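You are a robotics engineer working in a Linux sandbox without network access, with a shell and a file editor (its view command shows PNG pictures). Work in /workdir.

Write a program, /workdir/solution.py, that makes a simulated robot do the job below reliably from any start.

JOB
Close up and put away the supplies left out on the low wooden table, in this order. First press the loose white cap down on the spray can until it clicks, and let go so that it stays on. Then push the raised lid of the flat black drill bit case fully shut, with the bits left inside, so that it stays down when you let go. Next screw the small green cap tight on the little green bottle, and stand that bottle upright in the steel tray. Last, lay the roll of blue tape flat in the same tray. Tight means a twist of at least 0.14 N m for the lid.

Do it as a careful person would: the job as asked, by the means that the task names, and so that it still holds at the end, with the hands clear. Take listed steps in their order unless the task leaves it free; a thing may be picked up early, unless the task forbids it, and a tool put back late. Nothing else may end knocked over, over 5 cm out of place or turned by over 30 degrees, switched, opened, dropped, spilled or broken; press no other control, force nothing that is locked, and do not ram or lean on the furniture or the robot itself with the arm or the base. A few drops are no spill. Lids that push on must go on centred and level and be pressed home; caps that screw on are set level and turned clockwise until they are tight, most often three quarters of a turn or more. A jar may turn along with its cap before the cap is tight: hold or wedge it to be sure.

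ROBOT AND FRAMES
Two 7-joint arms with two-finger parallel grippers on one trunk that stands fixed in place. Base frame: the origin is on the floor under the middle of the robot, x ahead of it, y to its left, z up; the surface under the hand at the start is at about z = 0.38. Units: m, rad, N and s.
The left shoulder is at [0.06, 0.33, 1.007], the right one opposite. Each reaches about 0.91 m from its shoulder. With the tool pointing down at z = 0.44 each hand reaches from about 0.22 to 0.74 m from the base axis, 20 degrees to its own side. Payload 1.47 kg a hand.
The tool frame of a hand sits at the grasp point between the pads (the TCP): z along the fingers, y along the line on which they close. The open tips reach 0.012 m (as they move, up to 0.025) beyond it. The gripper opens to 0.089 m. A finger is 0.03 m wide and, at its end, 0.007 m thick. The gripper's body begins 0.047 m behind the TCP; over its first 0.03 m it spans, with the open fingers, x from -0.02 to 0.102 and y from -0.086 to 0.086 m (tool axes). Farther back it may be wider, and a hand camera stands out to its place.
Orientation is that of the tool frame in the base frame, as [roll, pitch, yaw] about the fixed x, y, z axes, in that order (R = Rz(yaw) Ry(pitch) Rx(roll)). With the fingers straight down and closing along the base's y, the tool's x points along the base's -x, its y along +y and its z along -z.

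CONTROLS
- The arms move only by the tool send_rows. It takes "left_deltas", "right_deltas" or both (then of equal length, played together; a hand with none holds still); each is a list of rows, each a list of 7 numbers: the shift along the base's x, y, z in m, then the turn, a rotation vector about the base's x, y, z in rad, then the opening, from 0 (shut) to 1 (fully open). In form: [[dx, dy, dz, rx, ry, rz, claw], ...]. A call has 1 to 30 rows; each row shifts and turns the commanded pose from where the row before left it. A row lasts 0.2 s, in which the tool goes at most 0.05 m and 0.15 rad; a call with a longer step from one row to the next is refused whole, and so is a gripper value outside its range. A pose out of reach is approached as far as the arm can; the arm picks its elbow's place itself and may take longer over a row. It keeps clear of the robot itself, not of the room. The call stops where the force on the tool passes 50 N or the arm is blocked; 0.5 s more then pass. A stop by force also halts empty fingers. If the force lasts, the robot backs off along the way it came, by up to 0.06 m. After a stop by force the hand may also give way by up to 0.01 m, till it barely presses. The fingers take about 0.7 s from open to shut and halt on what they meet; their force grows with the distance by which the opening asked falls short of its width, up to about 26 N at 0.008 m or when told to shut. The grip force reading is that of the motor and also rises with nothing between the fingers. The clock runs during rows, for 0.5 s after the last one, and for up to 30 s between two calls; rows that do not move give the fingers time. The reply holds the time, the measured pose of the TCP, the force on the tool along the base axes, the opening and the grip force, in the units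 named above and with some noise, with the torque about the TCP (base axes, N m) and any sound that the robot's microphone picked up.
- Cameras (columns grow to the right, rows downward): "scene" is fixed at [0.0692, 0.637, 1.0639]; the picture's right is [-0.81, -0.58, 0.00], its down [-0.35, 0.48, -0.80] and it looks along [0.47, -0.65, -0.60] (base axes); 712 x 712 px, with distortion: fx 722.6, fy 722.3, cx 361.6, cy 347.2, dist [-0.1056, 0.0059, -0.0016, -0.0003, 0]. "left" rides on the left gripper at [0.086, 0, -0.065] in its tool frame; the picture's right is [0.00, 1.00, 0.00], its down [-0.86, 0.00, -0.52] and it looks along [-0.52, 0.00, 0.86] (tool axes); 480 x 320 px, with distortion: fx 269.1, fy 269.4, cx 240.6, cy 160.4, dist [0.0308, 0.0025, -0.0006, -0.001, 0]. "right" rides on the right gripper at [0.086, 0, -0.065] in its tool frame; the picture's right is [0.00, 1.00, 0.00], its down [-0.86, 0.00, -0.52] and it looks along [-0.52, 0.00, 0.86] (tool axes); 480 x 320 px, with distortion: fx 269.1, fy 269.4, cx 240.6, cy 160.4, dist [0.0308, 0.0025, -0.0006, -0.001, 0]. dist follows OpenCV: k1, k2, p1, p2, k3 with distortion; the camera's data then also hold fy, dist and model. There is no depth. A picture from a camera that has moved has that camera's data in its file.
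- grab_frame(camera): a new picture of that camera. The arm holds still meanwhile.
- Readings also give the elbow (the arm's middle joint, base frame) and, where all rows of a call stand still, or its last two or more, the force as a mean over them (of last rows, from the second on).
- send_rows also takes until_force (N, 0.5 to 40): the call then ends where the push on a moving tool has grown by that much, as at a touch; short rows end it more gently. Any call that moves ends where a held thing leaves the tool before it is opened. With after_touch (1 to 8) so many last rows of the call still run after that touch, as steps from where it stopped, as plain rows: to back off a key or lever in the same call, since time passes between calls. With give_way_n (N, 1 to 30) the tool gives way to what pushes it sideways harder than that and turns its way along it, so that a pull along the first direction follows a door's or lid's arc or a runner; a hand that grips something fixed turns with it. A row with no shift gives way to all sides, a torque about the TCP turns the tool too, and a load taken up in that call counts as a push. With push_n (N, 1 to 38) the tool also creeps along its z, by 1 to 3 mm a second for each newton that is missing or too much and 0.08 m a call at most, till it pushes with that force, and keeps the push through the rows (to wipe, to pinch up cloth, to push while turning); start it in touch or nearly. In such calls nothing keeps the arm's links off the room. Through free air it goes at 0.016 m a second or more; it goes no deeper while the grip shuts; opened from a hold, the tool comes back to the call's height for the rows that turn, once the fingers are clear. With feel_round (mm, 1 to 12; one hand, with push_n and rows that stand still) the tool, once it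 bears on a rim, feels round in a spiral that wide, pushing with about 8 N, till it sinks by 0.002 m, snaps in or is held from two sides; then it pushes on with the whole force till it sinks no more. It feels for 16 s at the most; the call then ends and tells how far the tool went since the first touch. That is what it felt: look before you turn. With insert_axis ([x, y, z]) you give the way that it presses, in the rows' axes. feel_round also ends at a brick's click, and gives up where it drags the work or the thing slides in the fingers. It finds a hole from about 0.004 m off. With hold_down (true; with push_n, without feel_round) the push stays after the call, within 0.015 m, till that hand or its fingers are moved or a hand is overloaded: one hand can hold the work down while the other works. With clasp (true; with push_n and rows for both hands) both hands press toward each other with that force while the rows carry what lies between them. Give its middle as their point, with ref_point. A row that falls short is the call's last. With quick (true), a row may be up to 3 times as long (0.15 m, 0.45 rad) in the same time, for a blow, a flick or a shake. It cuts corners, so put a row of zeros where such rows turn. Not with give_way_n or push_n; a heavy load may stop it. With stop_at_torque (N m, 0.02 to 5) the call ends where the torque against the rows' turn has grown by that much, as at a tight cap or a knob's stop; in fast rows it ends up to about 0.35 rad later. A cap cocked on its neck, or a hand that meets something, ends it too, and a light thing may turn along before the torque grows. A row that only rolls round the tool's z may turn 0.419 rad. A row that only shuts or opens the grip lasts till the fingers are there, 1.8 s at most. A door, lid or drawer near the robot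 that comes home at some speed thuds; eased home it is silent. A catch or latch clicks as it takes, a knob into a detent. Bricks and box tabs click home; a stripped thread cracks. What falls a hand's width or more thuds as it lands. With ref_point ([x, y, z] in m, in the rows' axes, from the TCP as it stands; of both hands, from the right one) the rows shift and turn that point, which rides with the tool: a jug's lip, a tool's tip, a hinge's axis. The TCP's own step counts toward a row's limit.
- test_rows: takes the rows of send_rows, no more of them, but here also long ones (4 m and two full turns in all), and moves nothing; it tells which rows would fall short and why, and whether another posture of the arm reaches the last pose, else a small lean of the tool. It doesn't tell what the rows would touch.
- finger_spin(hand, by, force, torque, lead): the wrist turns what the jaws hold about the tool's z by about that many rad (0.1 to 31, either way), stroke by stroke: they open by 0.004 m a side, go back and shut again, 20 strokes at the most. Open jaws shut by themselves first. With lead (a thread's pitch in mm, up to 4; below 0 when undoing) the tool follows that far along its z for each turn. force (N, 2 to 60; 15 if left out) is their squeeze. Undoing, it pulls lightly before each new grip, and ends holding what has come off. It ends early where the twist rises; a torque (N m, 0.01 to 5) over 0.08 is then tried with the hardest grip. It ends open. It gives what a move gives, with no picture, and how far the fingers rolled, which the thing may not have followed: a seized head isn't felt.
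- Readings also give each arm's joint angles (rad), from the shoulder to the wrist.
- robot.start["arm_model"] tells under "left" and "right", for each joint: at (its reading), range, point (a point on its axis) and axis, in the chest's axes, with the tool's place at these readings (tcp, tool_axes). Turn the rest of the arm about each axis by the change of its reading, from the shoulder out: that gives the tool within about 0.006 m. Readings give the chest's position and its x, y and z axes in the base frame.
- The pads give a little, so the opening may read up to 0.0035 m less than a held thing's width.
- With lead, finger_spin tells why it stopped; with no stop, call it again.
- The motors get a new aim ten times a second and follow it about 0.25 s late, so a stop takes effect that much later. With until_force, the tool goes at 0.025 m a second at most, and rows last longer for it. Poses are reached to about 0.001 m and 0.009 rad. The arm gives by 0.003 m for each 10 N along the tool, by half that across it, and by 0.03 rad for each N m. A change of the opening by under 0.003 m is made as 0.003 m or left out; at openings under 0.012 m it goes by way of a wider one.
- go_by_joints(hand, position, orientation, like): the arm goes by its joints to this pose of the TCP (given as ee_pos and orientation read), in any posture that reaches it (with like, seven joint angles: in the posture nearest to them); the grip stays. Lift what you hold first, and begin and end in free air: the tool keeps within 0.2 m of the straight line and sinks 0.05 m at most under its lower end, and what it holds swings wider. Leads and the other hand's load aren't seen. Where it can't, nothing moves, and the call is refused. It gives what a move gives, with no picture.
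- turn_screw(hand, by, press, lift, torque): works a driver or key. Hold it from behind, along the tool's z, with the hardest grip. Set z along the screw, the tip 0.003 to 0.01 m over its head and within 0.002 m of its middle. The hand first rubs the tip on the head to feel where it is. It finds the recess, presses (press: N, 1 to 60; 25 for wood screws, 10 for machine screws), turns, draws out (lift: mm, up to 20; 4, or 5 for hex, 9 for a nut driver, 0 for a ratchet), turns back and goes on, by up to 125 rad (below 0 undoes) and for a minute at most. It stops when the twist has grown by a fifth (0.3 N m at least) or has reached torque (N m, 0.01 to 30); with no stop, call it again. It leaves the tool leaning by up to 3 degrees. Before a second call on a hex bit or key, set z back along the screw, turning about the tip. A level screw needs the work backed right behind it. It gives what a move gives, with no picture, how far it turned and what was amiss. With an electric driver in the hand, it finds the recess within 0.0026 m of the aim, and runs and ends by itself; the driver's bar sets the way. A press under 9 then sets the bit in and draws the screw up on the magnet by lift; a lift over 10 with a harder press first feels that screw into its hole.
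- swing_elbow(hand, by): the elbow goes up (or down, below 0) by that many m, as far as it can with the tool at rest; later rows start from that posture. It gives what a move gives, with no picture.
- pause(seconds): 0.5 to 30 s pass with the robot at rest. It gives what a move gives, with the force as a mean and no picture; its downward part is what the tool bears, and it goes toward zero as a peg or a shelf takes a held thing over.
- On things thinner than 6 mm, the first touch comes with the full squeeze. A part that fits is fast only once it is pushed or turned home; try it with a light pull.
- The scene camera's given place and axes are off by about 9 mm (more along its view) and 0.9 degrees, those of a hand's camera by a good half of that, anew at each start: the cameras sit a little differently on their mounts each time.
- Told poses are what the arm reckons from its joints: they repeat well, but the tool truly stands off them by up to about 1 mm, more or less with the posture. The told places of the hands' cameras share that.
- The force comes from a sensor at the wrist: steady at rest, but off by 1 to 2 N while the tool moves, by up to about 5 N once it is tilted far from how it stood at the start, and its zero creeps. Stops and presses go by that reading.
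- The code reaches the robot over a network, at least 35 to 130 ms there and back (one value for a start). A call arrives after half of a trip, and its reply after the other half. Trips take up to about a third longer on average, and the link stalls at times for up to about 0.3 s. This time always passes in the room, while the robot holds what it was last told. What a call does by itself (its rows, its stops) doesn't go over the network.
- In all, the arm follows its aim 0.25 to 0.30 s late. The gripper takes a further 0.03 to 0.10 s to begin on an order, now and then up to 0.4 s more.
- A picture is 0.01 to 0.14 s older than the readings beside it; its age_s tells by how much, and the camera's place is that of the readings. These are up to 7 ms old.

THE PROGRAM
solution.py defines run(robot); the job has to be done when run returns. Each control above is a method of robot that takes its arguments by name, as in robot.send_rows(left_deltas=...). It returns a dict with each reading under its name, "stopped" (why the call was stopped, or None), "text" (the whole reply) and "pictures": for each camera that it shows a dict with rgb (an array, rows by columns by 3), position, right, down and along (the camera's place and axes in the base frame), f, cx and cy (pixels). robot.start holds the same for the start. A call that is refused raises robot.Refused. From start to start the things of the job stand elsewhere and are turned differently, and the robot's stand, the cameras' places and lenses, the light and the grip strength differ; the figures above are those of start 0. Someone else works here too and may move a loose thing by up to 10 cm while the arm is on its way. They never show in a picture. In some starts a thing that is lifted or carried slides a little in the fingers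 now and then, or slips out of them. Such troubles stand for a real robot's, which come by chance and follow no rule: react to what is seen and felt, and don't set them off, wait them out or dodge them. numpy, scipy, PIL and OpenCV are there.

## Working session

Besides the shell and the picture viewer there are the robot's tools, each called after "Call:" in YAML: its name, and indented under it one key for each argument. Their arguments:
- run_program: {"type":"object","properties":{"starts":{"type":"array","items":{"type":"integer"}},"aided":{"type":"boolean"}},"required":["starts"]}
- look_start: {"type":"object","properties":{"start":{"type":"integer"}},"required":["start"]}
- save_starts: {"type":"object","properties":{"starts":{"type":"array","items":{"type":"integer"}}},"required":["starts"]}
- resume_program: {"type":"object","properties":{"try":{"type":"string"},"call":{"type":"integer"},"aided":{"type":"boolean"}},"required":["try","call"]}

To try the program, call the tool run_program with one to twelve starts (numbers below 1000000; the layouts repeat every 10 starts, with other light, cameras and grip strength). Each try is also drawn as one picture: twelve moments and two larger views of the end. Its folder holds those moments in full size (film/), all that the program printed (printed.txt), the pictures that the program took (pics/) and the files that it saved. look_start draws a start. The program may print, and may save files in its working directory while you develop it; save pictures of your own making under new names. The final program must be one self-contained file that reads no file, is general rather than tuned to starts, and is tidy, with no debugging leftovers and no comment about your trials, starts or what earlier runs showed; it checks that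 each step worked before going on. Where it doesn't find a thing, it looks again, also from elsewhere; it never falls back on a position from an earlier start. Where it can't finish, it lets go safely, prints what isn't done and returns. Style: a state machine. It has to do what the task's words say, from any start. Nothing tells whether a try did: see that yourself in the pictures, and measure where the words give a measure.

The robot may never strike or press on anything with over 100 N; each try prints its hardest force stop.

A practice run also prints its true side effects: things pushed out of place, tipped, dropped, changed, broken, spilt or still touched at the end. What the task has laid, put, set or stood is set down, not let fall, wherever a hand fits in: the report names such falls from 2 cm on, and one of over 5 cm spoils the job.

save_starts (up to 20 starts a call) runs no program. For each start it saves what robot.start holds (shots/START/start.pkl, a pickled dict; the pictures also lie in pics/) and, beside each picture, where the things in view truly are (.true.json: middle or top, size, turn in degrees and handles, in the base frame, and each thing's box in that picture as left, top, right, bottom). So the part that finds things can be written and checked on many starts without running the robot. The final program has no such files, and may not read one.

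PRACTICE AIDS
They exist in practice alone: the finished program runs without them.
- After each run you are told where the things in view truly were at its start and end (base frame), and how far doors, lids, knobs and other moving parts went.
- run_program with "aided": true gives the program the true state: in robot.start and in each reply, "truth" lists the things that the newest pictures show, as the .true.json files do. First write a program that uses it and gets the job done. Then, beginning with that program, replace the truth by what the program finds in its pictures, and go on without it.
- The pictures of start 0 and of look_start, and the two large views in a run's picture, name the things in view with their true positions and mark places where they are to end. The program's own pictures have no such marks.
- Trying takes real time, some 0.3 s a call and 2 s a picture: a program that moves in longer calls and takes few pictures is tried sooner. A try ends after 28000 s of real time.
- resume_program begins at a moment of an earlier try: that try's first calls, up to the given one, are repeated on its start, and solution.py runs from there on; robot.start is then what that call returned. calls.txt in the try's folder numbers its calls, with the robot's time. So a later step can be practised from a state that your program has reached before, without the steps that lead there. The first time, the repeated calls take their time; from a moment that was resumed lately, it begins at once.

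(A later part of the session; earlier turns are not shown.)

```bash
cd /workdir/dev; sed -n 620,1085p ../solution.py
```

```text
    half += [(0, (pad + knuckle) / 2, tip - 0.056, 0.014), (0, knuckle, tip - 0.064, 0.015),
             (0, 0.036, -0.068, 0.023), (0, 0.022, -0.098, 0.036), (-0.039, 0.005, -0.093, 0.019)]
    middle = [(0, 0, -0.069, 0.023), (-0.039, 0, -0.108, 0.021), (0.095, 0, -0.078, 0.028),
              (0.06, 0, -0.105, 0.014)] + [(0, 0, -z, 0.048) for z in (0.14, 0.18, 0.22, 0.26)]
    half = np.array(half)
    return np.concatenate([half, half * [1, -1, 1, 1], middle])


def wrist_centre(side, poses):
    along = tool_axes(poses)[..., 2]
    on_axis = poses[..., :3] - 0.247 * along
    inward = SHOULDER[side] - on_axis
    return on_axis + 0.076 * unit(inward - along * np.sum(inward * along, -1, keepdims=True))


def spheres_at(side, poses, width, load=None):
    """Middles and radii of the spheres that make up hand, load and wrist in these poses."""
    hand = np.concatenate([hand_spheres(width), load.spheres()]) if load else hand_spheres(width)
    wrist = wrist_centre(side, poses)
    bulge = wrist + 0.05 * heading(bearing(side, wrist) + OUTWARD[side] * np.pi / 2)
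    points = poses[..., None, :3] + hand[:, :3] @ np.swapaxes(tool_axes(poses), -1, -2)
    return np.concatenate([points, np.stack([wrist, bulge], -2)], -2), np.append(hand[:, 3], [0.055, 0.05])


def bearing(side, points):
    """The heading from a shoulder to these points."""
    way = np.asarray(points)[..., :3] - SHOULDER[side]
    return np.arctan2(way[..., 1], way[..., 0])


def raised(side, x, y, tilt=0.0):
    """Poses high over the table, with the hand's camera turned toward the robot's middle."""
    point = np.stack(np.broadcast_arrays(x, y, 0.76 if tilt else 0.78), -1)
    return pose_of(point, bearing(side, point) + OUTWARD[side] * 0.55, tilt)


def reach_cost(side, poses):
    """Grows as the arm nears its full stretch; infinite beyond it or beyond the wrist's turn."""
    spare = 0.642 - np.linalg.norm(wrist_centre(side, poses) - SHOULDER[side], axis=-1)
    twist = OUTWARD[side] * (poses[..., 3] - bearing(side, poses))
    cost = 0.012 / (np.clip(spare, 0, 0.07) + 0.006) + 0.8 * np.clip(-twist, 0, None)
    return np.where((spare > 0) & (twist > -0.65) & (twist < 6.0), cost, np.inf)


@dataclass
class Block:
    """An upright box with rounded corners; with a wall thickness, only its sides."""
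    middle: np.ndarray
    half: tuple
    yaw: float = 0.0
    corner: float = 0.0
    wall: float = 0.0

    def distance(self, points):
        q = np.abs((points - self.middle) @ turned(self.yaw)) - self.half
        x, y, z = q[..., 0] + self.corner, q[..., 1] + self.corner, q[..., 2]
        side = np.hypot(np.maximum(x, 0), np.maximum(y, 0)) + np.minimum(np.maximum(x, y), 0) - self.corner
        if self.wall:
            side = np.abs(side + self.wall / 2) - self.wall / 2
        return np.hypot(np.maximum(side, 0), np.maximum(z, 0)) + np.minimum(np.maximum(side, z), 0)


def post(at, radius, height):
    return Block(at + UP * height / 2, (radius, radius, height / 2), corner=radius)


def blocks_of(thing):
    name, at = thing.name, thing.at
    if name == TRAY:
        x, y, z = TRAY_RIM
        return [Block(at + UP * z / 2, (x, y, z / 2), thing.yaw, 0.02, x - TRAY_FLOOR[0])]
    if name == CASE:
        x, y, z = CASE_SIZE
        swing = -np.cos(thing.lid) * heading(thing.yaw) + np.sin(thing.lid) * UP
        hinge = at + x * heading(thing.yaw) + z * UP
        lid = [Block(hinge + swing * part, (0.007, y, 0.007), thing.yaw) for part in (0.015, 0.035, 0.055)]
        return [Block(at + UP * 0.013, (x, y, 0.013), thing.yaw)] + (lid if thing.lid > 0.2 else [])
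    if name == BOTTLE:
        return [post(at, RADIUS[name], 0.095), post(at, RADIUS[GREEN_CAP], 0.134 if thing.closed else HEIGHT[name])]
    return [post(at, RADIUS[name], CAP_SEAT[CAN] + HEIGHT[WHITE_CAP] if thing.closed else HEIGHT[name])]


@dataclass
class Load:
    """A thing in a hand: the middle of its foot in the tool frame, and the tilt that keeps it upright."""
    name: str
    width: float
    foot: np.ndarray
    level: float
    closed: bool = False

    @property
    def release(self):
        """The opening that lets it go. The bottle, which a touch would tip, gets all the room."""
        return FULL if self.name == BOTTLE else 2 * RADIUS[self.name] + 0.007

    def held(self, arm):
        """The thing as that arm now holds it."""
        axis = arm.axes @ tool_axes(pose_of(UP, 0.0, self.level))[2]
        squeeze = self.width / (2 * RADIUS[WHITE_CAP]) if self.name == WHITE_CAP else 1.0
        return Thing(self.name, arm.pose[:3] + arm.axes @ self.foot, arm.pose[3], axis, closed=self.closed, squeeze=squeeze)

    def spheres(self):
        rim = (RADIUS[self.name] - 0.003) * heading(np.arange(12) * np.pi / 6)
        levels = np.linspace(0.003, min(HEIGHT[self.name], 0.09) - 0.003, 3)
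        points = np.concatenate([rim + UP * level for level in levels] + [[UP * levels[0]]])
        points = self.foot + points @ tool_axes(pose_of(UP, 0.0, self.level))
        return np.column_stack([points, np.full(len(points), 0.003)])

    def pose_at(self, point, yaw):
        """The hand's pose in which the thing stands upright on this point."""
        pose = pose_of(point, yaw, self.level)
        return moved(pose, -tool_axes(pose) @ self.foot)


def grasp_of(name, tilt, closed=False):
    """How a thing comes to lie in a hand that takes it from above with this tilt."""
    (height, depth), width, floor, corner = GRASP[name], 2 * RADIUS[name], 0.0, 0.015
    if name == BOTTLE:
        # On the closed bottle the fingertips go well past the cap's lower rim, where they could catch.
        width, floor, corner = (2 * RADIUS[GREEN_CAP], BOTTLE_SHOULDER, 0.008) if closed else (2 * NECK, COLLAR, 0.008)
    height = max(height, floor + 0.003 + (tip_length(width) - depth) * np.cos(tilt) + corner * abs(np.sin(tilt)))
    return Load(name, width, depth * UP - height * tool_axes(pose_of(UP, 0.0, tilt))[2], tilt, closed)


class Room:
    """What is known to stand where, and how far a hand would keep from it."""

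    def __init__(self):
        self.things = {}
        self.wall = None
        self.bolts = []
        self.footprints = []
        self.parking = {}

    def blocks(self, skip=()):
        found = [Block(np.array([0.0, 0.0, 0.71]), (0.15, 0.46, 0.03))]
        if self.wall:
            yaw, offset = self.wall
            found.append(Block(heading(yaw) * (offset + 0.5), (0.5, 3.0, 3.0), yaw))
        for name, thing in self.things.items():
            if name not in skip:
                found += blocks_of(thing)
        if TRAY in self.things:
            tray = self.things[TRAY]
            found += [Block(tray.at + turned(tray.yaw) @ (a + b) / 2, (apart(a, b) / 2 + 0.007, 0.01, 0.008), tray.yaw, 0.006)
                      for a, b in self.bolts]
        return found

    def gaps(self, side, poses, width, skip=(), load=None, more=()):
        """For each pose, the gap that hand, wrist and load leave to each block."""
        points, radii = spheres_at(side, poses, width, load)
        skip = (*skip, load.name) if load else skip
        return np.stack([(block.distance(points) - radii).min(-1) for block in [*self.blocks(skip), *more]], -1)

    def parked(self, *skip):
        """The room that parked hands take up."""
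        return [post(pose[:3] - 0.025 * heading(pose[3]) - 0.17 * UP, 0.095, 0.5)
                for side, pose in self.parking.items() if side not in skip]

    def cost(self, side, paths, width, skip=(), load=None):
        """How cramped each path (an array of poses) is; infinite where it cannot be taken."""
        cost = reach_cost(side, paths).max(-1)
        able = np.isfinite(cost)
        gaps = self.gaps(side, paths[able], width, skip, load, self.parked(side, *skip)).min(-2)
        cramp = 0.02 / (np.clip(gaps, 0, 0.06) + 0.002) - 0.02 / 0.062
        cost[able] += np.where(gaps > 0.0005, cramp, np.inf).sum(-1)
        return cost

    def spots(self, spacing):
        """Places that are surely on the table: things have stood farther out, both along the wall and across."""
        axes = turned(self.wall[0])
        corners = np.array(self.footprints) @ axes
        low, high = corners.min(0), corners.max(0)
        return grid(np.arange(low[0], high[0], spacing), np.arange(low[1], high[1], spacing), [TABLE]) @ axes.T

    def free_radius(self, places, skip=()):
        """How far the nearest thing is from each place on the table."""
        blocks = [Block(b.middle, b.half, b.yaw, b.corner) for b in self.blocks(skip)]
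        return np.min([block.distance(places + UP * 0.01) for block in blocks], 0)

    def over_tray(self, places, margin=0.0):
        tray = self.things[TRAY]
        return (np.abs((places - tray.at) @ turned(tray.yaw))[..., :2] < np.subtract(TRAY_FLOOR[:2], margin)).all(-1)

    def in_tray(self, name):
        return bool(self.over_tray(self.things[name].at, RADIUS[name] - 0.006))


def sampled(path, spacing=0.02):
    """Poses all along the straight legs of a path."""
    poses = [path[0]]
    for a, b in zip(path, path[1:]):
        steps = int(max(np.linalg.norm((b - a)[:3]), 0.12 * np.abs(b - a)[3:].max()) / spacing) + 1
        poses += list(np.linspace(a, b, steps + 1)[1:])
    return np.array(poses)


# ---------------------------------------------------------------- arms

LINK_RADIUS = 0.052


class Link:
    """The robot, with its latest readings."""

    def __init__(self, robot):
        self.robot = robot
        self.reply = robot.start

    def call(self, control, **arguments):
        try:
            self.reply = getattr(self.robot, control)(**arguments)
        except self.robot.Refused as refusal:
            raise Setback(f'{control} was refused: {refusal}') from refusal
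        return self.reply

    @property
    def snapped(self):
        """Whether the last call was heard to snap something home."""
        return any(word in self.reply['text'] for word in ('snap', 'click'))

    def fits(self, rows):
        """Whether the arms could follow these rows (by side) from where they are."""
        length = max(map(len, rows.values()))
        deltas = {f'{side}_deltas': own + [[0.0] * 6 + own[-1][6:]] * (length - len(own)) for side, own in rows.items()}
        try:
            text = self.robot.test_rows(**deltas)['text']
        except self.robot.Refused as refusal:
            return False
        return 'fall short' not in text


def link_gap(own, others):
    return np.linalg.norm(own[..., None, :] - others, axis=-1).min((-1, -2)) - 2 * LINK_RADIUS


class Chain:
    """An arm's joints. Like the robot, it follows a path with the least motion of the joints."""

    def __init__(self, side, model, chest):
        self.side = side
        self.rest, self.limits = np.array(model['at']), np.array(model['range']).T
        self.points, self.axes = np.add(model['point'], chest), unit(np.array(model['axis']))
        self.tcp, self.tool = np.add(model['tcp'], chest), np.array(model['tool_axes']).T

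    def forward(self, joints):
        """The TCP, the tool's axes, and a point on each joint's axis with its direction."""
        turn, shift, points, axes = np.eye(3), np.zeros(3), [], []
        turns = Rotation.from_rotvec((joints - self.rest)[:, None] * self.axes).as_matrix()
        for point, axis, own in zip(self.points, self.axes, turns):
            points.append(turn @ point + shift)
            axes.append(turn @ axis)
            shift, turn = shift + turn @ (point - own @ point), turn @ own
        return turn @ self.tcp + shift, turn @ self.tool, np.array(points), np.array(axes)

    def links(self, joints):
        """Middles of the spheres that make up the arm; its elbow and its wrist bulge outward."""
        tcp, tool, points, axes = self.forward(joints)
        line = np.linspace(points[4] - axes[4] * ((points[4] - points[3]) @ axes[4]), points[4], 5)
        bulges = np.concatenate([np.outer([0.07, 0.06, 0.06, 0.04], axes[3]), np.outer([0.035, 0.06], axes[5])])
        outer = np.concatenate([points[3:4], line]) + OUTWARD[self.side] * bulges
        return np.concatenate([points[2:4], line, outer, tcp - np.outer([0.247, 0.17], tool[:, 2])])

    def swung(self, joints, pose, third):
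        """The joints at the same pose with the elbow swung round till the third joint reads so."""
        joints = joints.copy()
        for value in np.repeat(np.linspace(joints[2], third, 5), 4):
            joints[2] = value
            joints += np.clip(self.step(joints, pose, np.arange(7) != 2), -0.3, 0.3)
        return joints

    def straight(self, pose):
        """The joints at a raised pose with the elbow up and the wrist unwound."""
        out, ahead = OUTWARD[self.side], bearing(self.side, pose)
        return self.swung(np.array([-out * ahead - 0.3, 0.3, 0.5, 2.4, -0.1, 0.7, out * (pose[3] - ahead) - 3.0]), pose, 0.5)

    def slanted(self, pose, third):
        """The right arm's joints at a pose that points well forward, with the wrist turned over."""
        return self.swung(np.array([bearing(self.side, pose) + 0.3, 0.8, third, 2.2, -2.3, 0.5, 0.0]), pose, third)

    def margins(self, joints):
        return np.minimum(joints - self.limits[0], self.limits[1] - joints)

    def step(self, joints, pose, free=np.ones(7)):
        """The least change of the free joints that brings the tool toward a pose."""
        tcp, tool, points, axes = self.forward(joints)
        error = np.append(pose[:3] - tcp, 0.3 * Rotation.from_matrix(tool_axes(pose) @ tool.T).as_rotvec())
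        jacobian = free[:, None] * np.hstack([np.cross(axes, tcp - points), 0.3 * axes])
        return jacobian @ np.linalg.solve(jacobian.T @ jacobian + 1e-4 * np.eye(6), error)

    def follow(self, joints, poses, margin):
        """The joints at each pose of a path; None if one of them comes too near its end."""
        needed, trail = np.minimum(margin, self.margins(joints) - 0.02), [joints]
        for pose in poses:
            trail.append(trail[-1] + self.step(trail[-1], pose))
            if (self.margins(trail[-1]) < needed).any() or np.abs(trail[-1] - trail[-2]).max() > 0.6:
                return None
        return np.array(trail)


class Arm:
    """One arm. Rows count from the pose last commanded, so that pose is kept as `aim`."""

    def __init__(self, link, side):
        self.link, self.side = link, side
        self.width = FULL
        self.load = None
        self.aim, self.aim_axes = np.zeros(5), None
        self.chain = Chain(side, link.reply['arm_model'][side], link.reply['chest position'])
        self.aim_at_reading()
        self.start = self.pose
        self.home = raised(side, 0.42, OUTWARD[side] * 0.16, -0.2)

    def read(self, name):
        return np.array(self.link.reply[f'{self.side}_{name}'], float)

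    @property
    def axes(self):
        return Rotation.from_euler('xyz', self.read('orientation')).as_matrix()

    @property
    def joints(self):
        return self.read('joint angles')

    @property
    def pose(self):
        axes = self.axes
        yaw = self.aim[3] + wrap(np.arctan2(-axes[0, 1], axes[1, 1]) - self.aim[3])
        return pose_of(self.read('ee_pos'), yaw, np.arctan2(axes[:, 2] @ heading(yaw), -axes[2, 2]))

    @property
    def span(self):
        """The opening that the fingers have, or are about to have."""
        return self.load.width if self.load else self.width

    @property
    def foot(self):
        """Where the middle of the load's foot is."""
        return self.load.held(self).at

    def aim_at_reading(self):
        self.aim, self.aim_axes = self.pose, self.axes

    def gap_to(self, other, poses):
        """How far this hand would be from the other hand in each of these poses."""
        points, radii = spheres_at(self.side, poses, self.span, self.load)
        others, other_radii = (part[:-2] for part in spheres_at(other.side, other.pose, other.read('opening')))
        return (np.linalg.norm(points[..., None, :] - others, axis=-1) - radii[:, None] - other_radii).min((-1, -2))

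    def trail(self, joints, path, room, margin=0.08, gap=0.015):
        """The joints and links along a path, if the joints have room and the links keep clear of everything."""
        trail = self.chain.follow(joints, sampled(path, 0.01), margin)
        if trail is None:
            return None, None
        links = np.array([self.chain.links(joints) for joints in trail[::3]])
        gaps = np.array([block.distance(links[:, :-2]).min(-1) - LINK_RADIUS for block in room.blocks()])
        return (trail, links) if (gaps.min(1) > np.minimum(gap, gaps[:, 0] - 0.003)).all() else (None, None)

    def gap_by_joints(self, joints, room):
        """How near arm and hand come to anything while the joints go straight between these and those at home."""
        trail, hand = np.linspace(self.chain.straight(self.home), joints, 12), hand_spheres(FULL)
        points = np.array([np.concatenate([tcp + hand[:, :3] @ tool.T, self.chain.links(step)])
                           for step, (tcp, tool, _, _) in zip(trail, map(self.chain.forward, trail))])
        radii = np.pad(hand[:, 3], (0, points.shape[1] - len(hand)), constant_values=LINK_RADIUS)
        return min((block.distance(points) - radii).min() for block in room.blocks() + room.parked(self.side))

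    def take_up(self, pose, joints):
        """Takes up a pose in free air, in the posture that these joints give."""
        if np.abs(joints - self.joints).max() > 0.2:
            self.link.call('go_by_joints', hand=self.side, position=pose[:3].tolist(), like=joints.tolist(),
                           orientation=Rotation.from_matrix(tool_axes(pose)).as_euler('xyz').tolist())
            self.aim = pose
            self.aim_at_reading()
            if self.link.reply['stopped']:
                raise Setback(f'the {self.side} arm did not get through: {self.link.reply["stopped"]}')
        self.go(pose)

    def straighten(self):
        self.take_up(self.home, self.chain.straight(self.home))

    def swing(self, third):
        pose = self.aim
        for value in np.linspace(self.joints[2], third, 3)[1:]:
            self.take_up(pose, self.chain.swung(self.joints, pose, value))

    def steps(self, path, step, turn):
        """A path cut into one pose for each row."""
        poses = [self.aim]
        for goal in path:
            change = goal - poses[-1]
            count = int(max(np.linalg.norm(change[:3]) / step, np.hypot(*change[3:]) / turn)) + 1
            poses += list(np.linspace(poses[-1], goal, count + 1)[1:])
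        return np.array(poses[1:])

    def rows(self, poses):
        shifts = np.diff(poses[:, :3], axis=0, prepend=[self.aim[:3]])
        axes = np.concatenate([[self.aim_axes], tool_axes(poses)])
        spins = Rotation.from_matrix(axes[1:] @ np.swapaxes(axes[:-1], 1, 2)).as_rotvec()
        return np.column_stack([shifts, spins, np.full(len(poses), self.width / FULL)]).tolist()

    def trial_rows(self, path):
        return self.rows(self.steps(path, 0.3, 1.2))

    def send(self, poses, **options):
        """Plays one row for each pose. Returns whether one of the options' stops ended them early."""
        for first in range(0, len(poses), 24):
            part = poses[first:first + 24]
            reply = self.link.call('send_rows', **{f'{self.side}_deltas': self.rows(part)}, **options)
            fell_short = 'out of reach' in reply['text']
            if reply['stopped'] and "row's line" in reply['stopped']:
                line = sampled([self.aim, *part], 0.0002)
                self.aim = line[np.argmin(np.linalg.norm(line[:, :3] - self.read('ee_pos'), axis=1))]
                self.aim_axes = tool_axes(self.aim)
            elif reply['stopped'] or fell_short:
                self.aim_at_reading()
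            else:
                self.aim, self.aim_axes = part[-1], tool_axes(part[-1])
            if self.load and self.read('opening') < 0.6 * self.load.width:
                name, self.load = self.load.name, None
                raise Setback(f'the {name} slipped from the fingers')
            if fell_short or reply['stopped'] and (not options or 'blocked' in reply['stopped']):
                raise Setback(f'the {self.side} arm did not get through: {reply["stopped"] or "out of reach"}')
            if reply['stopped']:
                return True
        return False

    def go(self, *path):
        """Moves along the legs of a path, coming to rest at each corner."""
        for goal in path:
            if np.abs(goal - self.aim).max() > 0.0002:
                self.send(self.steps([goal], 0.025 if self.load else 0.04, 0.115))

    def settle(self, goal):
        """Goes to a pose in free air and makes up for what the arm is off by."""
        self.go(goal)
        if np.linalg.norm((goal - self.pose)[:3]) > 0.0015:
            self.aim = self.aim + 0.7 * (self.pose - self.aim) * [1, 1, 1, 0, 0]
            self.go(goal)

    def feel(self, *path, force=3.5):
        """Moves slowly along a path. Returns whether something was touched on the way."""
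        return self.send(self.steps(path, 0.005, 0.1), until_force=force)

    def nudge(self, up=0.0, yaw=0.0, rows=1, **options):
        """Changes the commanded pose, whatever holds the tool back from it."""
        return self.send(np.linspace(self.aim, moved(self.aim, up=up, yaw=yaw), rows + 1)[1:], **options)

    def grip(self, width):
        self.load, self.width = None, float(min(width, FULL))
        self.nudge()
        return float(self.read('opening'))


# ---------------------------------------------------------------- the job

TRAVEL = 0.64
TILTS = (0.0, 0.15, 0.3, 0.45, 0.6)
STROKE = 0.4
TIGHT = 0.22
ELBOW_UP, ELBOW_OUT, HOLDER_ELBOWS = 0.2, 1.0, (-0.15, 0.1, -0.4, 0.35)
# Where each hand looks over the table from: x, y, the turn of its wrist, and its tilt.
OUTLOOKS = {'left': ((0.55, 0.12, 0.15, -0.05), (0.45, 0.08, 1.9, -0.3), (0.55, 0.12, 3.6, -0.1)),
            'right': ((0.33, -0.36, 0.35, -0.2), (0.39, -0.08, 1.9, -0.3), (0.49, -0.12, 3.6, -0.1))}
```

```bash
cd /workdir/dev; sed -n 1085,1480p ../solution.py
```

```text
def yaws_of(side):
    return OUTWARD[side] * np.arange(-1.5, 5.4, 0.15)


def descent(poses, *heights):
    """Paths that come down on the poses from these heights above them."""
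    return np.stack([moved(poses, up=height) for height in heights], -2)


def hold_path(spot, yaw, tilt):
    """How a slanted hand comes down behind the bottle and in round its body."""
    grip = drawn_back(pose_of(spot + 0.068 * UP, yaw, tilt), 0.012)
    back = -heading(grip[..., 3])
    return np.stack([moved(grip, 0.03 * back, 0.22, 0.0, -0.2), moved(grip, 0.03 * back, 0.14, 0.0, -0.25),
                     moved(grip, 0.03 * back, 0.08, 0.0, -0.15), moved(grip, 0.025 * back, 0.01), grip], -2)


def screw_path(spot, yaw):
    """How the other hand, facing the one that holds, comes down on the neck and makes a stroke."""
    seated = grasp_of(GREEN_CAP, 0.0).pose_at(spot + CAP_SEAT[BOTTLE] * UP, yaw + np.pi)
    return np.stack([moved(seated, up=0.05, yaw=STROKE), moved(seated, yaw=STROKE), seated,
                     moved(seated, yaw=-STROKE)], -2)


def aside_of(hold):
    """Where the screwing hand swings its elbow out of the way of the arm that holds, and back."""
    return pose_of(np.array([0.52, hold[-1, 1] + 0.2, TRAVEL + 0.01]), hold[-1, 3] + np.pi, 0.0)


class State(enum.Enum):
    SURVEY = enum.auto()
    FETCH_WHITE_CAP = enum.auto()
    FIT_WHITE_CAP = enum.auto()
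    PRESS_WHITE_CAP = enum.auto()
    SHUT_CASE = enum.auto()
    STAGE_BOTTLE = enum.auto()
    FETCH_GREEN_CAP = enum.auto()
    HOLD_BOTTLE = enum.auto()
    SEAT_GREEN_CAP = enum.auto()
    TIGHTEN = enum.auto()
    STOW_BOTTLE = enum.auto()
    STOW_TAPE = enum.auto()
    CHECK = enum.auto()
    RECOVER = enum.auto()
    GIVE_UP = enum.auto()
    END = enum.auto()


class Job:
    def __init__(self, robot):
        self.link = Link(robot)
        self.left, self.right = Arm(self.link, 'left'), Arm(self.link, 'right')
        self.arms = (self.left, self.right)
        self.room = Room()
        self.room.parking = {arm.side: arm.home for arm in self.arms}
        self.things = self.room.things
        self.sight = Sight(robot, self.room)
        self.hold = None
        self.awkward = []
        self.clicked = self.shut = self.tight = False
        self.screwed = 0.0
        self.setbacks = 0

    def run(self):
        state = State.SURVEY
        while state is not State.END:
            print(state.name.lower().replace('_', ' '))
            try:
                state = getattr(self, state.name.lower())()
            except Setback as setback:
                print(f'  setback: {setback}')
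                self.setbacks += 1
                state = State.RECOVER if self.setbacks <= 7 else State.GIVE_UP

    def open_steps(self):
        """The steps that are not done, in their order, each with the state that begins it."""
        def stowed(name):
            return name in self.things and TRAY in self.things and self.room.in_tray(name)

        def closed(name):
            return name in self.things and self.things[name].closed

        steps = [(closed(CAN), State.FETCH_WHITE_CAP, 'the white cap is not on the can'),
                 (self.clicked, State.PRESS_WHITE_CAP, 'the white cap is not pressed home'),
                 (closed(CASE) and self.shut, State.SHUT_CASE, 'the drill bit case is not shut'),
                 (closed(BOTTLE) and self.tight, State.STAGE_BOTTLE, 'the green cap is not tight on the bottle'),
                 (stowed(BOTTLE), State.STOW_BOTTLE, 'the bottle does not stand in the tray'),
                 (stowed(TAPE), State.STOW_TAPE, 'the tape does not lie in the tray')]
        return [(state, words) for done, state, words in steps if not done]

    def next_step(self):
        return next((state for state, _ in self.open_steps()), State.CHECK)

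    # -------------------------------------------------- getting there

    def other(self, arm):
        return self.right if arm is self.left else self.left

    def routes(self, arm, goal):
        """Clear ways to a pose, two at each height, the shortest first. Loads go low; empty hands go over everything."""
        start = arm.aim
        near = apart(start, goal) < 0.04 and abs(start[3] - goal[3]) < 0.4
        lowest = min(start[2], goal[2]) if arm.load or near else min(start[2], TRAVEL) if self.hold is not None else TRAVEL
        vias = [None, *grid(np.arange(0.34, 0.6, 0.06), np.arange(-0.36, 0.37, 0.06))]
        ways = []
        for height, via in itertools.product(np.arange(lowest, max(lowest, 0.72) + 0.01, 0.03), vias):
            way = [moved(pose, up=max(0.0, height - pose[2])) for pose in (start, goal)]
            if via is not None:
                share = apart(start, via) / (apart(start, via) + apart(via, goal) + 1e-9)
                way.insert(1, np.concatenate([via, (way[0] + share * (way[1] - way[0]))[2:]]))
            ways.append((sum(apart(a, b) for a, b in zip(way, way[1:])) + 3 * height + 0.03 * len(way), height, way + [goal]))
        found = collections.Counter()
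        for _, height, way in sorted(ways, key=lambda item: item[0]):
            poses = sampled([start] + way)
            if found[height] < 4 and np.isfinite(reach_cost(arm.side, poses[len(poses) // 10:])).all():
                gaps = self.room.gaps(arm.side, poses, arm.span, load=arm.load)
                gaps = np.column_stack([gaps, arm.gap_to(self.other(arm), poses)])
                needed = np.minimum(0.025, np.minimum(gaps[0], gaps[-1]) - 0.002)
                if (gaps.min(0) > needed).all() and gaps[-1, -1] > 0:
                    found[height] += 1
                    if found[height] in (1, 4):
                        yield way

    def can_return(self, arm, path):
        """Whether an arm can follow a path, clear of the other arm, and get back to its parking place unwound."""
        back = [moved(path[-1], up=max(0.0, TRAVEL - path[-1][2])), self.room.parking[arm.side]]
        if self.hold is not None:
            back = []
        trail, links = arm.trail(arm.joints, [arm.aim, *path, *back], self.room)
        if trail is None or abs(trail[-1, 4]) > 0.6 and self.hold is None:
            return False
        other = self.other(arm)
        gaps = link_gap(links, other.chain.links(other.joints))
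        return gaps.min() > min(0.02, gaps[0] - 0.005)

    def travel(self, arm, path):
        """Goes to the first pose of a path if the arm can also follow the rest. Returns whether it did."""
        for way in self.routes(arm, path[0]):
            whole = [*way, *path[1:]]
            if self.can_return(arm, whole) and self.link.fits({arm.side: arm.trial_rows(whole)}):
                arm.go(*way)
                return True
        return False

    def find_berths(self):
        """Chooses each arm's home, with room to turn, and its parking place: as far out as it or a thing has been, and a little more."""
        yaw, offset = self.room.wall
        for arm in self.arms:
            out = OUTWARD[arm.side]
            farthest = max(out * place[1] for place in (arm.start, *self.room.footprints))
            poses = raised(arm.side, 0.42, out * np.arange(min(farthest, 0.33), -0.2, -0.01), -0.2)
            arm.home = poses[np.argmax(offset - poses[:, :3] @ heading(yaw) > 0.16)]
            poses = raised(arm.side, 0.39, arm.home[1] + out * np.arange(0.1, -0.1, -0.01))
            self.room.parking[arm.side] = poses[np.argmax(self.room.gaps(arm.side, poses, FULL)[:, 1:].min(-1) > 0.06)]

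    def park(self, arm):
        goal = self.room.parking[arm.side]
        if np.abs(arm.pose - goal).max() > 0.05 and not self.travel(arm, [goal]):
            arm.go(moved(arm.aim, up=max(0.0, 0.7 - arm.pose[2]), tilt=-arm.aim[4]))
            if not self.travel(arm, [goal]):
                if arm.gap_by_joints(arm.joints, self.room) < 0.005:
                    raise Setback(f'the {arm.side} hand finds no way back')
                arm.straighten()
                arm.go(goal)

    def make_way(self, arm):
        other = self.other(arm)
        if not other.load and not (self.hold is not None and other is self.right):
            self.park(other)

    def travel_to_best(self, options):
        """Of the options (cost, arm, path), goes to the start of the best that its arm can follow. Returns them, or None."""
        failed = []
        for cost, arm, path in sorted((o for o in options if np.isfinite(o[0])), key=lambda o: o[0]):
            if any(arm is other and np.abs((path - tried) * [10, 10, 10, 1, 3]).max() < 0.4 for other, tried in failed):
                continue
            self.make_way(arm)
            if self.travel(arm, path):
                return arm, path
            failed.append((arm, path))
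            if len(failed) == 10:
                break
        return None

    def unwind(self, *arms):
        """Parks both hands, and gives these arms their plain posture."""
        for arm in sorted(self.arms, key=lambda arm: -arm.pose[2]):
            self.park(arm)
        for arm in arms:
            arm.go(arm.home)
            arm.straighten()

    def reach(self, plan, what):
        """Goes to the start of the best of a plan's options, if need be by way of the arms' plain posture."""
        chosen = self.travel_to_best(plan())
        if not chosen and self.hold is None:
            self.unwind(*self.arms)
            chosen = self.travel_to_best(plan())
        if not chosen:
            raise NoWay(f'no clear way to the {what}')
        return chosen

    def options(self, arm, paths, width, skip=(), extra=0.0, load=None):
        """The paths as options (cost, arm, path), the best first."""
        cost = self.room.cost(arm.side, paths, width, skip, load) + extra
        cost += 0.12 * np.abs(paths[:, 0, 3] - arm.pose[3]) + np.abs(paths[:, -1, 4])
        return [(cost[i], arm, paths[i]) for i in np.argsort(cost)]

    def approach(self, name, plan):
        """Brings a hand over a thing and looks at it there, starting anew if it is not where it was."""
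        for _ in range(4):
            was = self.things[name]
            arm, path = self.reach(plan, name)
            if not self.sight.find(name, [self.sight.look(arm)]):
                self.search(name, arm)
                continue
            now = self.things[name]
            if apart(was.at, now.at) < 0.008 and abs(wrap(was.yaw - now.yaw)) < 0.1:
                return arm, moved(path, now.at - was.at)
        raise Setback(f'the {name} does not stay put')

    def overlook(self, arm, point, twist, tilt):
        """The view, if it is to be had, from high over a place with the wrist turned by so much."""
        offsets = np.arange(-0.16, 0.17, 0.04)
        spots = grid(point[0] + offsets, point[1] + offsets, [0.74])
        poses = pose_of(spots, bearing(arm.side, spots) + OUTWARD[arm.side] * twist, tilt)[:, None]
        there = self.travel_to_best(self.options(arm, poses, FULL, extra=15 * apart(spots, point)))
        return [self.sight.look(arm)] if there else []

    def look_round(self):
        """Looks at the whole table with both hands, each from four places, and finds everything on it."""
        if not self.room.wall:
            self.sight.find_wall([self.sight.look(arm) for arm in self.arms])
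            self.find_berths()
        views, aside = [], 0.2 * (self.setbacks % 3)
        for arm in self.arms:
            arm.go(pose_of(arm.home[:3], arm.aim[3] + bearing(arm.side, arm.home) - bearing(arm.side, arm.aim), 0.0))
            arm.straighten()
            views.append(self.sight.look(arm))
        for arm in self.arms:
            for x, y, twist, tilt in OUTLOOKS[arm.side]:
                views += self.overlook(arm, (x, y + aside / 8), twist + aside, tilt)
            if self.travel(arm, [arm.home]):
                arm.straighten()
            self.park(arm)
        self.sight.survey(views)
        self.find_berths()

    def search(self, name, arm):
        """Looks for a thing from higher up, from one side after another."""
        start, views = arm.aim, []
        for ahead, turn in ((0.0, 0.0), (0.09, 0.0), (0.03, 1.2), (0.03, -1.2), (-0.08, 0.0)):
            if self.travel(arm, [moved(start, ahead * heading(start[3]), up=0.72 - start[2], yaw=turn)]):
                views.append(self.sight.look(arm))
                if self.sight.find(name, views, anywhere=True):
                    return
        raise Setback(f'the {name} is not to be seen')

    def close_in(self, arm, name, poses, force=3.5):
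        """Feels its way through poses toward a thing. Returns whether the way was free and the thing stayed put."""
        start = self.things[name].at
        for pose in poses:
            touched = arm.feel(moved(pose, self.things[name].at - start), force=force)
            if touched or not self.sight.confirm(name, self.sight.look(arm)):
                return False
        return True

    # -------------------------------------------------- taking and setting down

    def placings(self, arm, load, points, hover):
        """Paths, at every yaw, on which a load is set on one of these points."""
        poses = load.pose_at(np.atleast_2d(points)[:, None], yaws_of(arm.side)).reshape(-1, 5)
        return descent(poses, hover, hover / 2, 0.015, 0.0)

    def take(self, name, onward, arms=None, tilts=TILTS):
        """Picks a thing up. `onward` gives the options for delivering a given load with a given arm."""
        def plan():
            options = []
            for arm, tilt in itertools.product(arms or self.arms, tilts):
                load = grasp_of(name, tilt, self.things[name].closed)
                paths = self.placings(arm, load, self.things[name].at, 0.07)
                extra, _, delivery = onward(arm, load)[0]
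                extra += (4 * tilt if HEIGHT[name] < 0.03 else 0.0) + 0.06 * np.abs(paths[:, 0, 3] - delivery[0, 3])
                extra += self.room.cost(arm.side, paths[:, -1:], load.width, [name]) / 2
                grasps = self.options(arm, paths, min(load.width + 0.024, FULL), [name], extra)
                cost, _, grasp = grasps[0]
                if np.isfinite(cost):
                    lifted = moved(grasp[-1], up=delivery[0, 2] - grasp[-1, 2])
                    trail, _ = arm.trail(arm.joints, [arm.aim, *grasp, lifted, *delivery], self.room, gap=0.02)
                    options += [(cost + (4.0 if trail is None else max(abs(trail[-1, 4]) - 1.0, 0.0)), arm, path) for cost, _, path in grasps]
            return options

        for _ in range(3):
            self.left.width = self.right.width = FULL
            arm, path = self.approach(name, plan)
            load = grasp_of(name, path[-1, 4], self.things[name].closed)
            arm.width = min(load.width + 0.024, FULL)
            if self.close_in(arm, name, path[1::2]):
                arm.settle(load.pose_at(self.things[name].at, path[-1, 3]))
                width = arm.grip(0.0)
                if -0.2 * load.width - 0.002 < width - load.width < 0.008 and self.lift(arm, replace(load, width=width)):
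                    return arm
                arm.grip(load.width + 0.024)
            arm.go(moved(arm.aim, up=path[0, 2] - arm.aim[2]))
        raise Setback(f'the {name} cannot be gripped')

    def lift(self, arm, load):
        """Lifts what the fingers have shut on. Returns whether it came along; else it is back on the table."""
        thing, grasp = self.things.pop(load.name), arm.aim
        arm.load = replace(load, foot=(thing.at - arm.pose[:3]) @ arm.axes * [1, 0, 1])
        self.sight.look(arm, resting=True)
        arm.go(moved(grasp, up=0.025))
        self.sight.look(arm)
        if arm.foot[2] - thing.at[2] > 0.017:
            return True
        arm.feel(grasp, force=3.0)
        self.things[load.name] = thing
        return False

    def lower(self, arm, point, yaw, clearance, base=None):
        """Lowers the load on a point, which may lie on another thing. Returns whether something bore it."""
        arm.settle(arm.load.pose_at(point + clearance * UP, yaw))
        view = self.sight.look(arm)
        if base:
            was = self.things[base].at
            if not self.sight.confirm(base, view):
                return False
            point = point + self.things[base].at - was
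        arm.settle(arm.load.pose_at(point + clearance * UP, yaw))
        touched = arm.feel(arm.load.pose_at(point - 0.012 * UP, yaw), force=3.0)
        if abs(arm.foot[2] - point[2]) > 0.003:
            self.sight.look(arm)
        return touched

    def set_down(self, arm, path, base=None):
        """Sets the load down at the end of a path, lets go and draws back. Returns whether it came down there."""
        load = arm.load
        point = path[-1, :3] + tool_axes(path[-1]) @ load.foot
        point[2] = TABLE + (TRAY_FLOOR[2] if base else 0.0)
        touched = self.lower(arm, point, path[-1, 3], 0.03, base)
        tips = spheres_at(arm.side, arm.pose, load.width)[0][:, 2].min() - 0.004
        if not touched or min(arm.foot[2], tips) - point[2] > (0.005 if base else 0.012):
            arm.go(moved(arm.aim, up=max(0.0, path[0, 2] - arm.aim[2])))
            return False
        self.things[load.name] = Thing(load.name, np.append(arm.foot[:2], point[2]), closed=load.closed)
        arm.grip(load.release)
        arm.go(moved(arm.aim, up=0.07))
        arm.grip(FULL)
        view = self.sight.look(arm)
        if base:
            self.sight.find(base, [view])
        if not self.sight.find(load.name, [view], expected=True):
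            raise Setback(f'the {load.name} is not where it was put')
        return True

    def table_options(self, arm, load, spots):
        return self.options(arm, self.placings(arm, load, spots, 0.03), load.release, load=load)

    def set_on_table(self, arm, spots):
        name = arm.load.name
        for _ in range(3):
            _, path = self.reach(lambda: self.table_options(arm, arm.load, spots), f'place for the {name}')
            if self.set_down(arm, path):
                return
        raise Setback(f'the {name} cannot be set down')

    def fetch(self, name, onward):
        """Picks a thing up for delivery. If no one grip serves for both, it is first moved to where either arm gets at it."""
        try:
            return self.take(name, onward)
        except NoWay:
            spots = self.easy_spots(name, self.arms)
            self.set_on_table(self.take(name, lambda arm, load: self.table_options(arm, load, spots)), spots)
            return self.take(name, onward)

    def shift(self, name, spots):
        """Moves a thing to one of these places on the table."""
        self.set_on_table(self.fetch(name, lambda arm, load: self.table_options(arm, load, spots)), spots)

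    def free_spots(self, name, near, count=4):
        spots = self.room.spots(0.02)
        roomy = np.minimum(self.room.free_radius(spots, [name]) - RADIUS[name], 0.04)
        return spots[np.argsort(apart(spots, near) - 8 * roomy)[:count]]

    def easy_spots(self, name, arms):
        """Free places at which each of these arms can take a thing from straight above."""
        spots = self.free_spots(name, np.mean([arm.home for arm in arms], 0), 60)
        load = grasp_of(name, 0.0, self.things[name].closed)
        return spots[np.argsort([max(self.table_options(arm, load, spot)[0][0] for arm in arms) for spot in spots])[:6]]

    # -------------------------------------------------- states

    def survey(self):
        self.look_round()
        return self.next_step()
```

```bash
cd /workdir/dev; sed -n 1480,1900p ../solution.py
```

```text
        return self.next_step()

    def can_options(self, arm, load):
        paths = self.placings(arm, load, self.things[CAN].at + CAP_SEAT[CAN] * UP, 0.06)
        return self.options(arm, paths, FULL, [CAN], load=load)

    def fetch_white_cap(self):
        self.fetch(WHITE_CAP, self.can_options)
        return State.FIT_WHITE_CAP

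    def put_on(self, arm, body, plan, clearance, settle):
        """Lowers the cap in hand till it sits on its can or bottle; `settle` helps it if it stays too high."""
        name = arm.load.name
        for _ in range(3):
            _, path = self.approach(body, plan)
            seat = TABLE + CAP_SEAT[body]
            if self.lower(arm, np.append(self.things[body].at[:2], seat), path[0, 3], clearance, body):
                if settle(arm.foot[2] - seat):
                    return
            arm.go(moved(arm.aim, up=max(0.0, path[0, 2] - arm.aim[2])))
        raise Setback(f'the {name} does not come down on the {body}')

    def fit_white_cap(self):
        arm = next(arm for arm in self.arms if arm.load)
        self.put_on(arm, CAN, lambda: self.can_options(arm, arm.load), 0.04, lambda height: abs(height) < 0.009)
        self.clicked = self.press(arm, 17.0, 0.014)
        arm.grip(FULL)
        self.things[CAN].closed = True
        arm.go(moved(arm.aim, up=0.07))
        if not self.sight.find(CAN, [self.sight.look(arm)]) or not self.things[CAN].closed:
            self.clicked = False
            raise Setback('the white cap did not stay on the can')
        return self.next_step()

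    def press(self, arm, force, depth):
        """Presses down by steps till it snaps or the force is reached, and eases off. Returns whether it snapped."""
        rest, start = arm.read('contact_force')[2], arm.aim[2]
        while not self.link.snapped and start - arm.aim[2] < depth and arm.read('contact_force')[2] - rest < force:
            arm.nudge(up=-0.002)
        snapped = self.link.snapped
        arm.nudge(up=max(arm.pose[2] - arm.aim[2], 0.0), rows=2)
        return snapped

    def press_white_cap(self):
        top = CAP_SEAT[CAN] + HEIGHT[WHITE_CAP]

        def plan():
            options = []
            for arm, tilt in itertools.product(self.arms, TILTS):
                tips = pose_of(self.things[CAN].at + UP * (top + 0.015 * np.sin(tilt)), yaws_of(arm.side), tilt)
                tips = moved(drawn_back(tips, tip_length(0.0)), 0.012 * np.sign(tilt) * heading(tips[:, 3]))
                options += self.options(arm, descent(tips, 0.05, 0.0), FULL, [CAN])
            return options

        arm, path = self.approach(CAN, plan)
        arm.grip(0.0)
        if arm.feel(moved(path[-1], up=-0.006)):
            snapped = self.press(arm, 30.0, 0.024)
            self.clicked = snapped or arm.pose[2] - path[-1, 2] < 0.0015
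        arm.go(path[0])
        arm.grip(FULL)
        if not self.clicked:
            raise Setback('the white cap does not go home')
        return self.next_step()

    def lid_options(self):
        """Paths that begin over the case, come down behind its lid and sweep the lid shut."""
        case, options = self.things[CASE], []
        back = heading(case.yaw)
        angles = np.radians([90, 90, 90, 70, 50, 30, 15, 0])[:, None]
        lid = case.at + CASE_SIZE[0] * back + (CASE_SIZE[2] + 0.005) * UP
        lid = lid + 0.044 * (np.sin(angles) * UP - np.cos(angles) * back) + (0.012 + 0.004 * np.sin(angles)) * back
        lid[:2] += (0.018 - 0.056 * min(np.cos(case.lid), 0.0)) * back
        lid[0] += 0.06 * UP
        lid[-1] = lid[-2] * [1, 1, 0] + (TABLE + 0.0255) * UP
        for arm, tilt, aside in itertools.product(self.arms, TILTS[:4], (-0.035, 0.0, 0.035)):
            yaws = yaws_of(arm.side)[:, None]
            sweep = pose_of(lid + aside * heading(case.yaw + np.pi / 2) + 0.015 * np.sin(tilt) * UP, yaws, tilt)
            sweep = drawn_back(sweep, tip_length(0.0))
            above = drawn_back(pose_of(case.at + CASE_SIZE[2] * UP, yaws, tilt), 0.135)
            extra = 0.5 * np.abs(np.sin(yaws[:, 0] - case.yaw)) + 15 * abs(aside) + self.room.cost(arm.side, above, FULL, [CASE])
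            options += self.options(arm, np.concatenate([above, (above + sweep[:, :1]) / 2, sweep], 1), 0.0, [CASE], extra)
        return options

    def shut_case(self):
        arm, (above, _, over, behind, *arc, shut) = self.approach(CASE, self.lid_options)
        arm.grip(0.0)
        arm.go(over)
        if arm.feel(behind):
            arm.go(over)
            raise Setback('something is in the way behind the lid')
        arm.feel(*arc, force=8.0)
        touched = arm.feel(moved(shut, up=-0.006))
        if touched:
            self.press(arm, 10.0, 0.012)
        self.shut = touched and abs(arm.pose[2] - shut[2]) < 0.004
        arm.go(moved(arm.aim, up=0.06), above)
        arm.grip(FULL)
        if not (self.sight.find(CASE, [self.sight.look(arm)]) and self.things[CASE].closed and self.shut):
            raise Setback('the lid of the case is not down')
        return self.next_step()

    def holds(self, spots, margin, worst=np.inf):
        """Yields spots, and paths to them, at which the right hand can hold the bottle while the left one screws."""
        rows = np.array([[*spot, bearing('right', spot) + off_line, tilt] for spot in spots
                         for off_line in np.arange(-0.9, -0.25, 0.075) for tilt in (0.87, 0.96)])
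        spot, yaw, tilt = rows[:, :3], rows[:, 3], rows[:, 4]
        cost = 4 * np.abs(apart(spot, SHOULDER['right']) - 0.54) + np.abs(yaw - bearing('right', spot) + 0.5) + 4 * (0.96 - tilt)
        cost += self.room.cost('right', hold_path(spot, yaw, tilt), FULL, [BOTTLE])
        cost += self.room.cost('left', screw_path(spot, yaw), 0.04, [BOTTLE, GREEN_CAP, 'right'])
        if GREEN_CAP in self.things:
            cost += 60 * np.clip(0.12 - apart(spot, self.things[GREEN_CAP].at), 0, None)
        cost += sum(10 * (apart(spot, other) < 0.03) for other in self.awkward)
        for i in np.argsort(cost)[:300]:
            if cost[i] >= worst:
                return
            hold = hold_path(spot[i], yaw[i], tilt[i])
            joints = self.hold_posture(spot[i], hold, margin)
            if joints is not None:
                yield spot[i], hold, joints

    def hold_posture(self, spot, hold, margin):
        """The right arm's joints at the start of a hold that leaves the left arm room to screw, or None."""
        left, right = self.arms
        aside, strokes = aside_of(hold), screw_path(spot, hold[-1, 3])
        ready = [left.home, self.room.parking['left'], moved(aside, up=0.13), aside]
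        trail, screwer = left.trail(left.chain.straight(left.home), ready, self.room)
        if trail is not None:
            joints = left.chain.swung(trail[-1], aside, ELBOW_OUT)
            _, screwer = left.trail(joints, [aside, moved(strokes[0], up=0.06), *strokes], self.room)
        for third in () if screwer is None else HOLDER_ELBOWS:
            trail, holder = right.trail(right.chain.slanted(hold[0], third), hold, self.room)
            if trail is not None and min(right.chain.margins(trail).min(), trail[:, 5].min()) > margin:
                if min(link_gap(screwer, holder[-1]).min(), right.gap_by_joints(trail[0], self.room)) > 0.02 + margin / 15:
                    return trail[0]
        return None

    def spot_to_hold(self, spots, margin=0.22, worst=np.inf):
        """The best of these spots at which the bottle can be held in more than one way, or None."""
        ways = collections.Counter()
        for spot, _, _ in self.holds(spots, margin, worst):
            ways[tuple(spot)] += 1
            if ways[tuple(spot)] == 2:
                return tuple(spot)
        return None

    def stage_bottle(self):
        """Brings bottle and cap to where the two hands can work on them."""
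        closed = self.things[BOTTLE].closed
        if not closed:
            paths = self.placings(self.left, grasp_of(GREEN_CAP, 0.0), self.things[GREEN_CAP].at, 0.07)
            if self.room.cost('left', paths, 0.05, [GREEN_CAP]).min() > 8:
                self.shift(GREEN_CAP, self.easy_spots(GREEN_CAP, [self.left]))
        if self.room.in_tray(BOTTLE) or not self.spot_to_hold([self.things[BOTTLE].at], worst=5.0):
            self.shift(BOTTLE, self.new_spot_to_hold())
        return State.HOLD_BOTTLE if closed else State.FETCH_GREEN_CAP

    def new_spot_to_hold(self):
        for spacing, margin in ((0.02, 0.22), (0.012, 0.22), (0.012, 0.13)):
            spots = self.room.spots(spacing)
            spot = self.spot_to_hold(spots[self.room.free_radius(spots, [BOTTLE]) > RADIUS[BOTTLE] + 0.015], margin)
            if spot:
                return np.array(spot)
        raise Setback('there is no room to hold the bottle')

    def fetch_green_cap(self):
        self.take(GREEN_CAP, lambda arm, load: [(0.0, arm, arm.home[None])], [self.left], [0.0])
        return State.HOLD_BOTTLE

    def hold_bottle(self):
        arm, bottle = self.right, self.things[BOTTLE]
        self.unwind(*self.arms)
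        self.park(self.left)
        _, path, joints = next(itertools.chain(self.holds([bottle.at], 0.2), self.holds([bottle.at], 0.08)), [None] * 3)
        self.awkward.append(bottle.at)
        if path is None:
            raise Setback('the bottle cannot be held where it stands')
        arm.take_up(path[0], joints)
        self.hold = path
        for pose in self.hold[1:3]:
            arm.go(pose)
            if not self.sight.confirm(BOTTLE, self.sight.look(arm), 0.012):
                raise Setback('the bottle is not where it stood')
            self.things[BOTTLE] = bottle
        if arm.feel(*self.hold[3:], force=5.0):
            raise Setback('the holding hand met something')
        arm.settle(self.hold[-1])
        if abs(arm.grip(0.0) - 2 * RADIUS[BOTTLE]) > 0.005:
            raise Setback('the bottle is not between the fingers')
        self.awkward.pop()
        self.sight.faint.add(BOTTLE)
        if not self.travel(self.left, [aside_of(self.hold)]):
            raise Setback('the screwing hand cannot get ready')
        self.left.swing(ELBOW_OUT)
        return State.SEAT_GREEN_CAP if self.left.load else State.TIGHTEN

    def let_bottle_go(self):
        left, right = self.arms
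        if left.pose[2] < 0.7 and self.travel(left, [aside_of(self.hold)]):
            left.swing(ELBOW_UP)
        self.park(left)
        path, self.hold = self.hold, None
        self.sight.faint.discard(BOTTLE)
        right.grip(FULL)
        right.go(*[pose for pose in path[-2::-1] if pose[2] > right.pose[2]])
        right.straighten()
        self.unwind(left)

    def neck_options(self):
        return [(0.0, self.left, screw_path(self.things[BOTTLE].at, self.hold[-1, 3]))]

    def seat_green_cap(self):
        def settle(height):
            if 0.004 < height < 0.014:
                arm.nudge(rows=2, push_n=8, feel_round=4)
            return abs(arm.foot[2] - TABLE - CAP_SEAT[BOTTLE]) < 0.004

        arm = self.left
        self.put_on(arm, BOTTLE, self.neck_options, 0.02, settle)
        self.things[BOTTLE].at = np.append(arm.foot[:2], TABLE)
        self.things[BOTTLE].closed, self.screwed = True, 0.0
        arm.grip(0.04)
        return State.TIGHTEN

    def tighten(self):
        arm = self.left
        path = screw_path(self.things[BOTTLE].at, self.hold[-1, 3])
        if apart(arm.pose, path[0]) > 0.01:
            _, path = self.approach(BOTTLE, self.neck_options)
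            arm.grip(0.04)
        start, twist = path[1], 0.0
        for _ in range(14):
            sunk = 0.0025 * min(self.screwed / 4.7, 1.0)
            arm.settle(moved(start, up=-0.0005 - sunk))
            rest = arm.read('torque')[2]
            if abs(arm.grip(0.0) - 2 * RADIUS[GREEN_CAP]) > 0.003:
                raise Setback('the green cap is not between the fingers')
            stopped = twist > 0.08 or arm.nudge(-0.0004, -2 * STROKE, 8, stop_at_torque=0.13)
            twist = arm.read('torque')[2] - rest
            while (stopped or twist > 0.08) and twist < TIGHT and start[3] - arm.pose[3] < 2 * STROKE + 0.1:
                arm.nudge(yaw=-0.04)
                twist = arm.read('torque')[2] - rest
            self.screwed += start[3] - arm.pose[3]
            arm.grip(0.04)
            if twist >= TIGHT:
                break
        else:
            raise Setback('the green cap does not get tight')
        if self.screwed < 2.5:
            raise Setback('the green cap is cocked')
        self.tight = True
        arm.go(moved(arm.aim, up=0.07))
        self.let_bottle_go()
        return self.next_step()

    def tray_points(self, name):
        """Places on the tray's floor for a thing, clear of the walls and of what lies there."""
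        tray = self.things[TRAY]
        x, y = np.subtract(TRAY_FLOOR[:2], RADIUS[name] + 0.005)
        inward, across = (np.arange(4) * 0.004, np.linspace(-y, y, 5)) if name == TAPE else ([0.0], [-y / 2, 0.0, y / 2])
        local = grid(np.outer([-1, 1], np.subtract(x, inward)).ravel(), across, [TRAY_FLOOR[2]])
        return tray.at + local @ turned(tray.yaw).T

    def tray_options(self, arm, load, points, extra):
        paths = self.placings(arm, load, points, 0.04)
        return self.options(arm, paths, load.release, (), np.repeat(extra, len(paths) // len(points)), load)

    def room_for_tape(self, point):
        """What it would cost to lay the tape in the tray with the bottle standing on this point."""
        bottle = self.things.get(BOTTLE)
        self.things[BOTTLE] = Thing(BOTTLE, point, closed=True)
        points = self.tray_points(TAPE)
        points = points[apart(points, point) > 0.06]
        cost = min(self.tray_options(arm, grasp_of(TAPE, 0.0), points, np.zeros(len(points)))[0][0] for arm in self.arms)
        self.things.pop(BOTTLE)
        if bottle:
            self.things[BOTTLE] = bottle
        return min(cost, 50.0)

    def stow(self, name):
        def choices():
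            points = self.tray_points(name)
            if name == TAPE:
                points = points[apart(points, self.things[BOTTLE].at) > 0.055]
            extra = np.array([0.0 if name == TAPE else self.room_for_tape(point) for point in points])
            return points, extra + sum(30 * np.exp(-apart(points, point) / 0.008) for point in blocked)

        blocked = []
        places = choices()
        arm = self.fetch(name, lambda arm, load: self.tray_options(arm, load, *places))
        for _ in range(3):
            _, path = self.approach(TRAY, lambda: self.tray_options(arm, arm.load, *choices()))
            if self.set_down(arm, path, TRAY):
                if not self.room.in_tray(name):
                    raise Setback(f'the {name} is not in the tray')
                return self.next_step()
            blocked.append(arm.foot)
        raise Setback(f'the {name} does not come down on the floor of the tray')

    def stow_bottle(self):
        return self.stow(BOTTLE)

    def stow_tape(self):
        return self.stow(TAPE)

    def check(self):
        self.unwind()
        self.look_round()
        if self.open_steps():
            raise Setback(self.open_steps()[0][1])
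        print('the job is done')
        return State.END

    def free_hands(self):
        for arm in self.arms:
            if not arm.load and not (arm is self.right and self.hold is not None):
                arm.grip(max(arm.width, arm.read('opening') + 0.012))
        if self.hold is not None:
            self.let_bottle_go()
        for arm in self.arms:
            if arm.load:
                self.set_on_table(arm, self.free_spots(arm.load.name, [max(arm.pose[0], 0.42), arm.pose[1]]))
        for arm in self.arms:
            self.park(arm)
            arm.grip(FULL)

    def recover(self):
        self.free_hands()
        return State.SURVEY

    def give_up(self):
        try:
            self.free_hands()
        except Setback as setback:
            print(f'  setback: {setback}')
        for _, words in self.open_steps():
            print(f'not done: {words}')
        return State.END


def run(robot):
    Job(robot).run()
```

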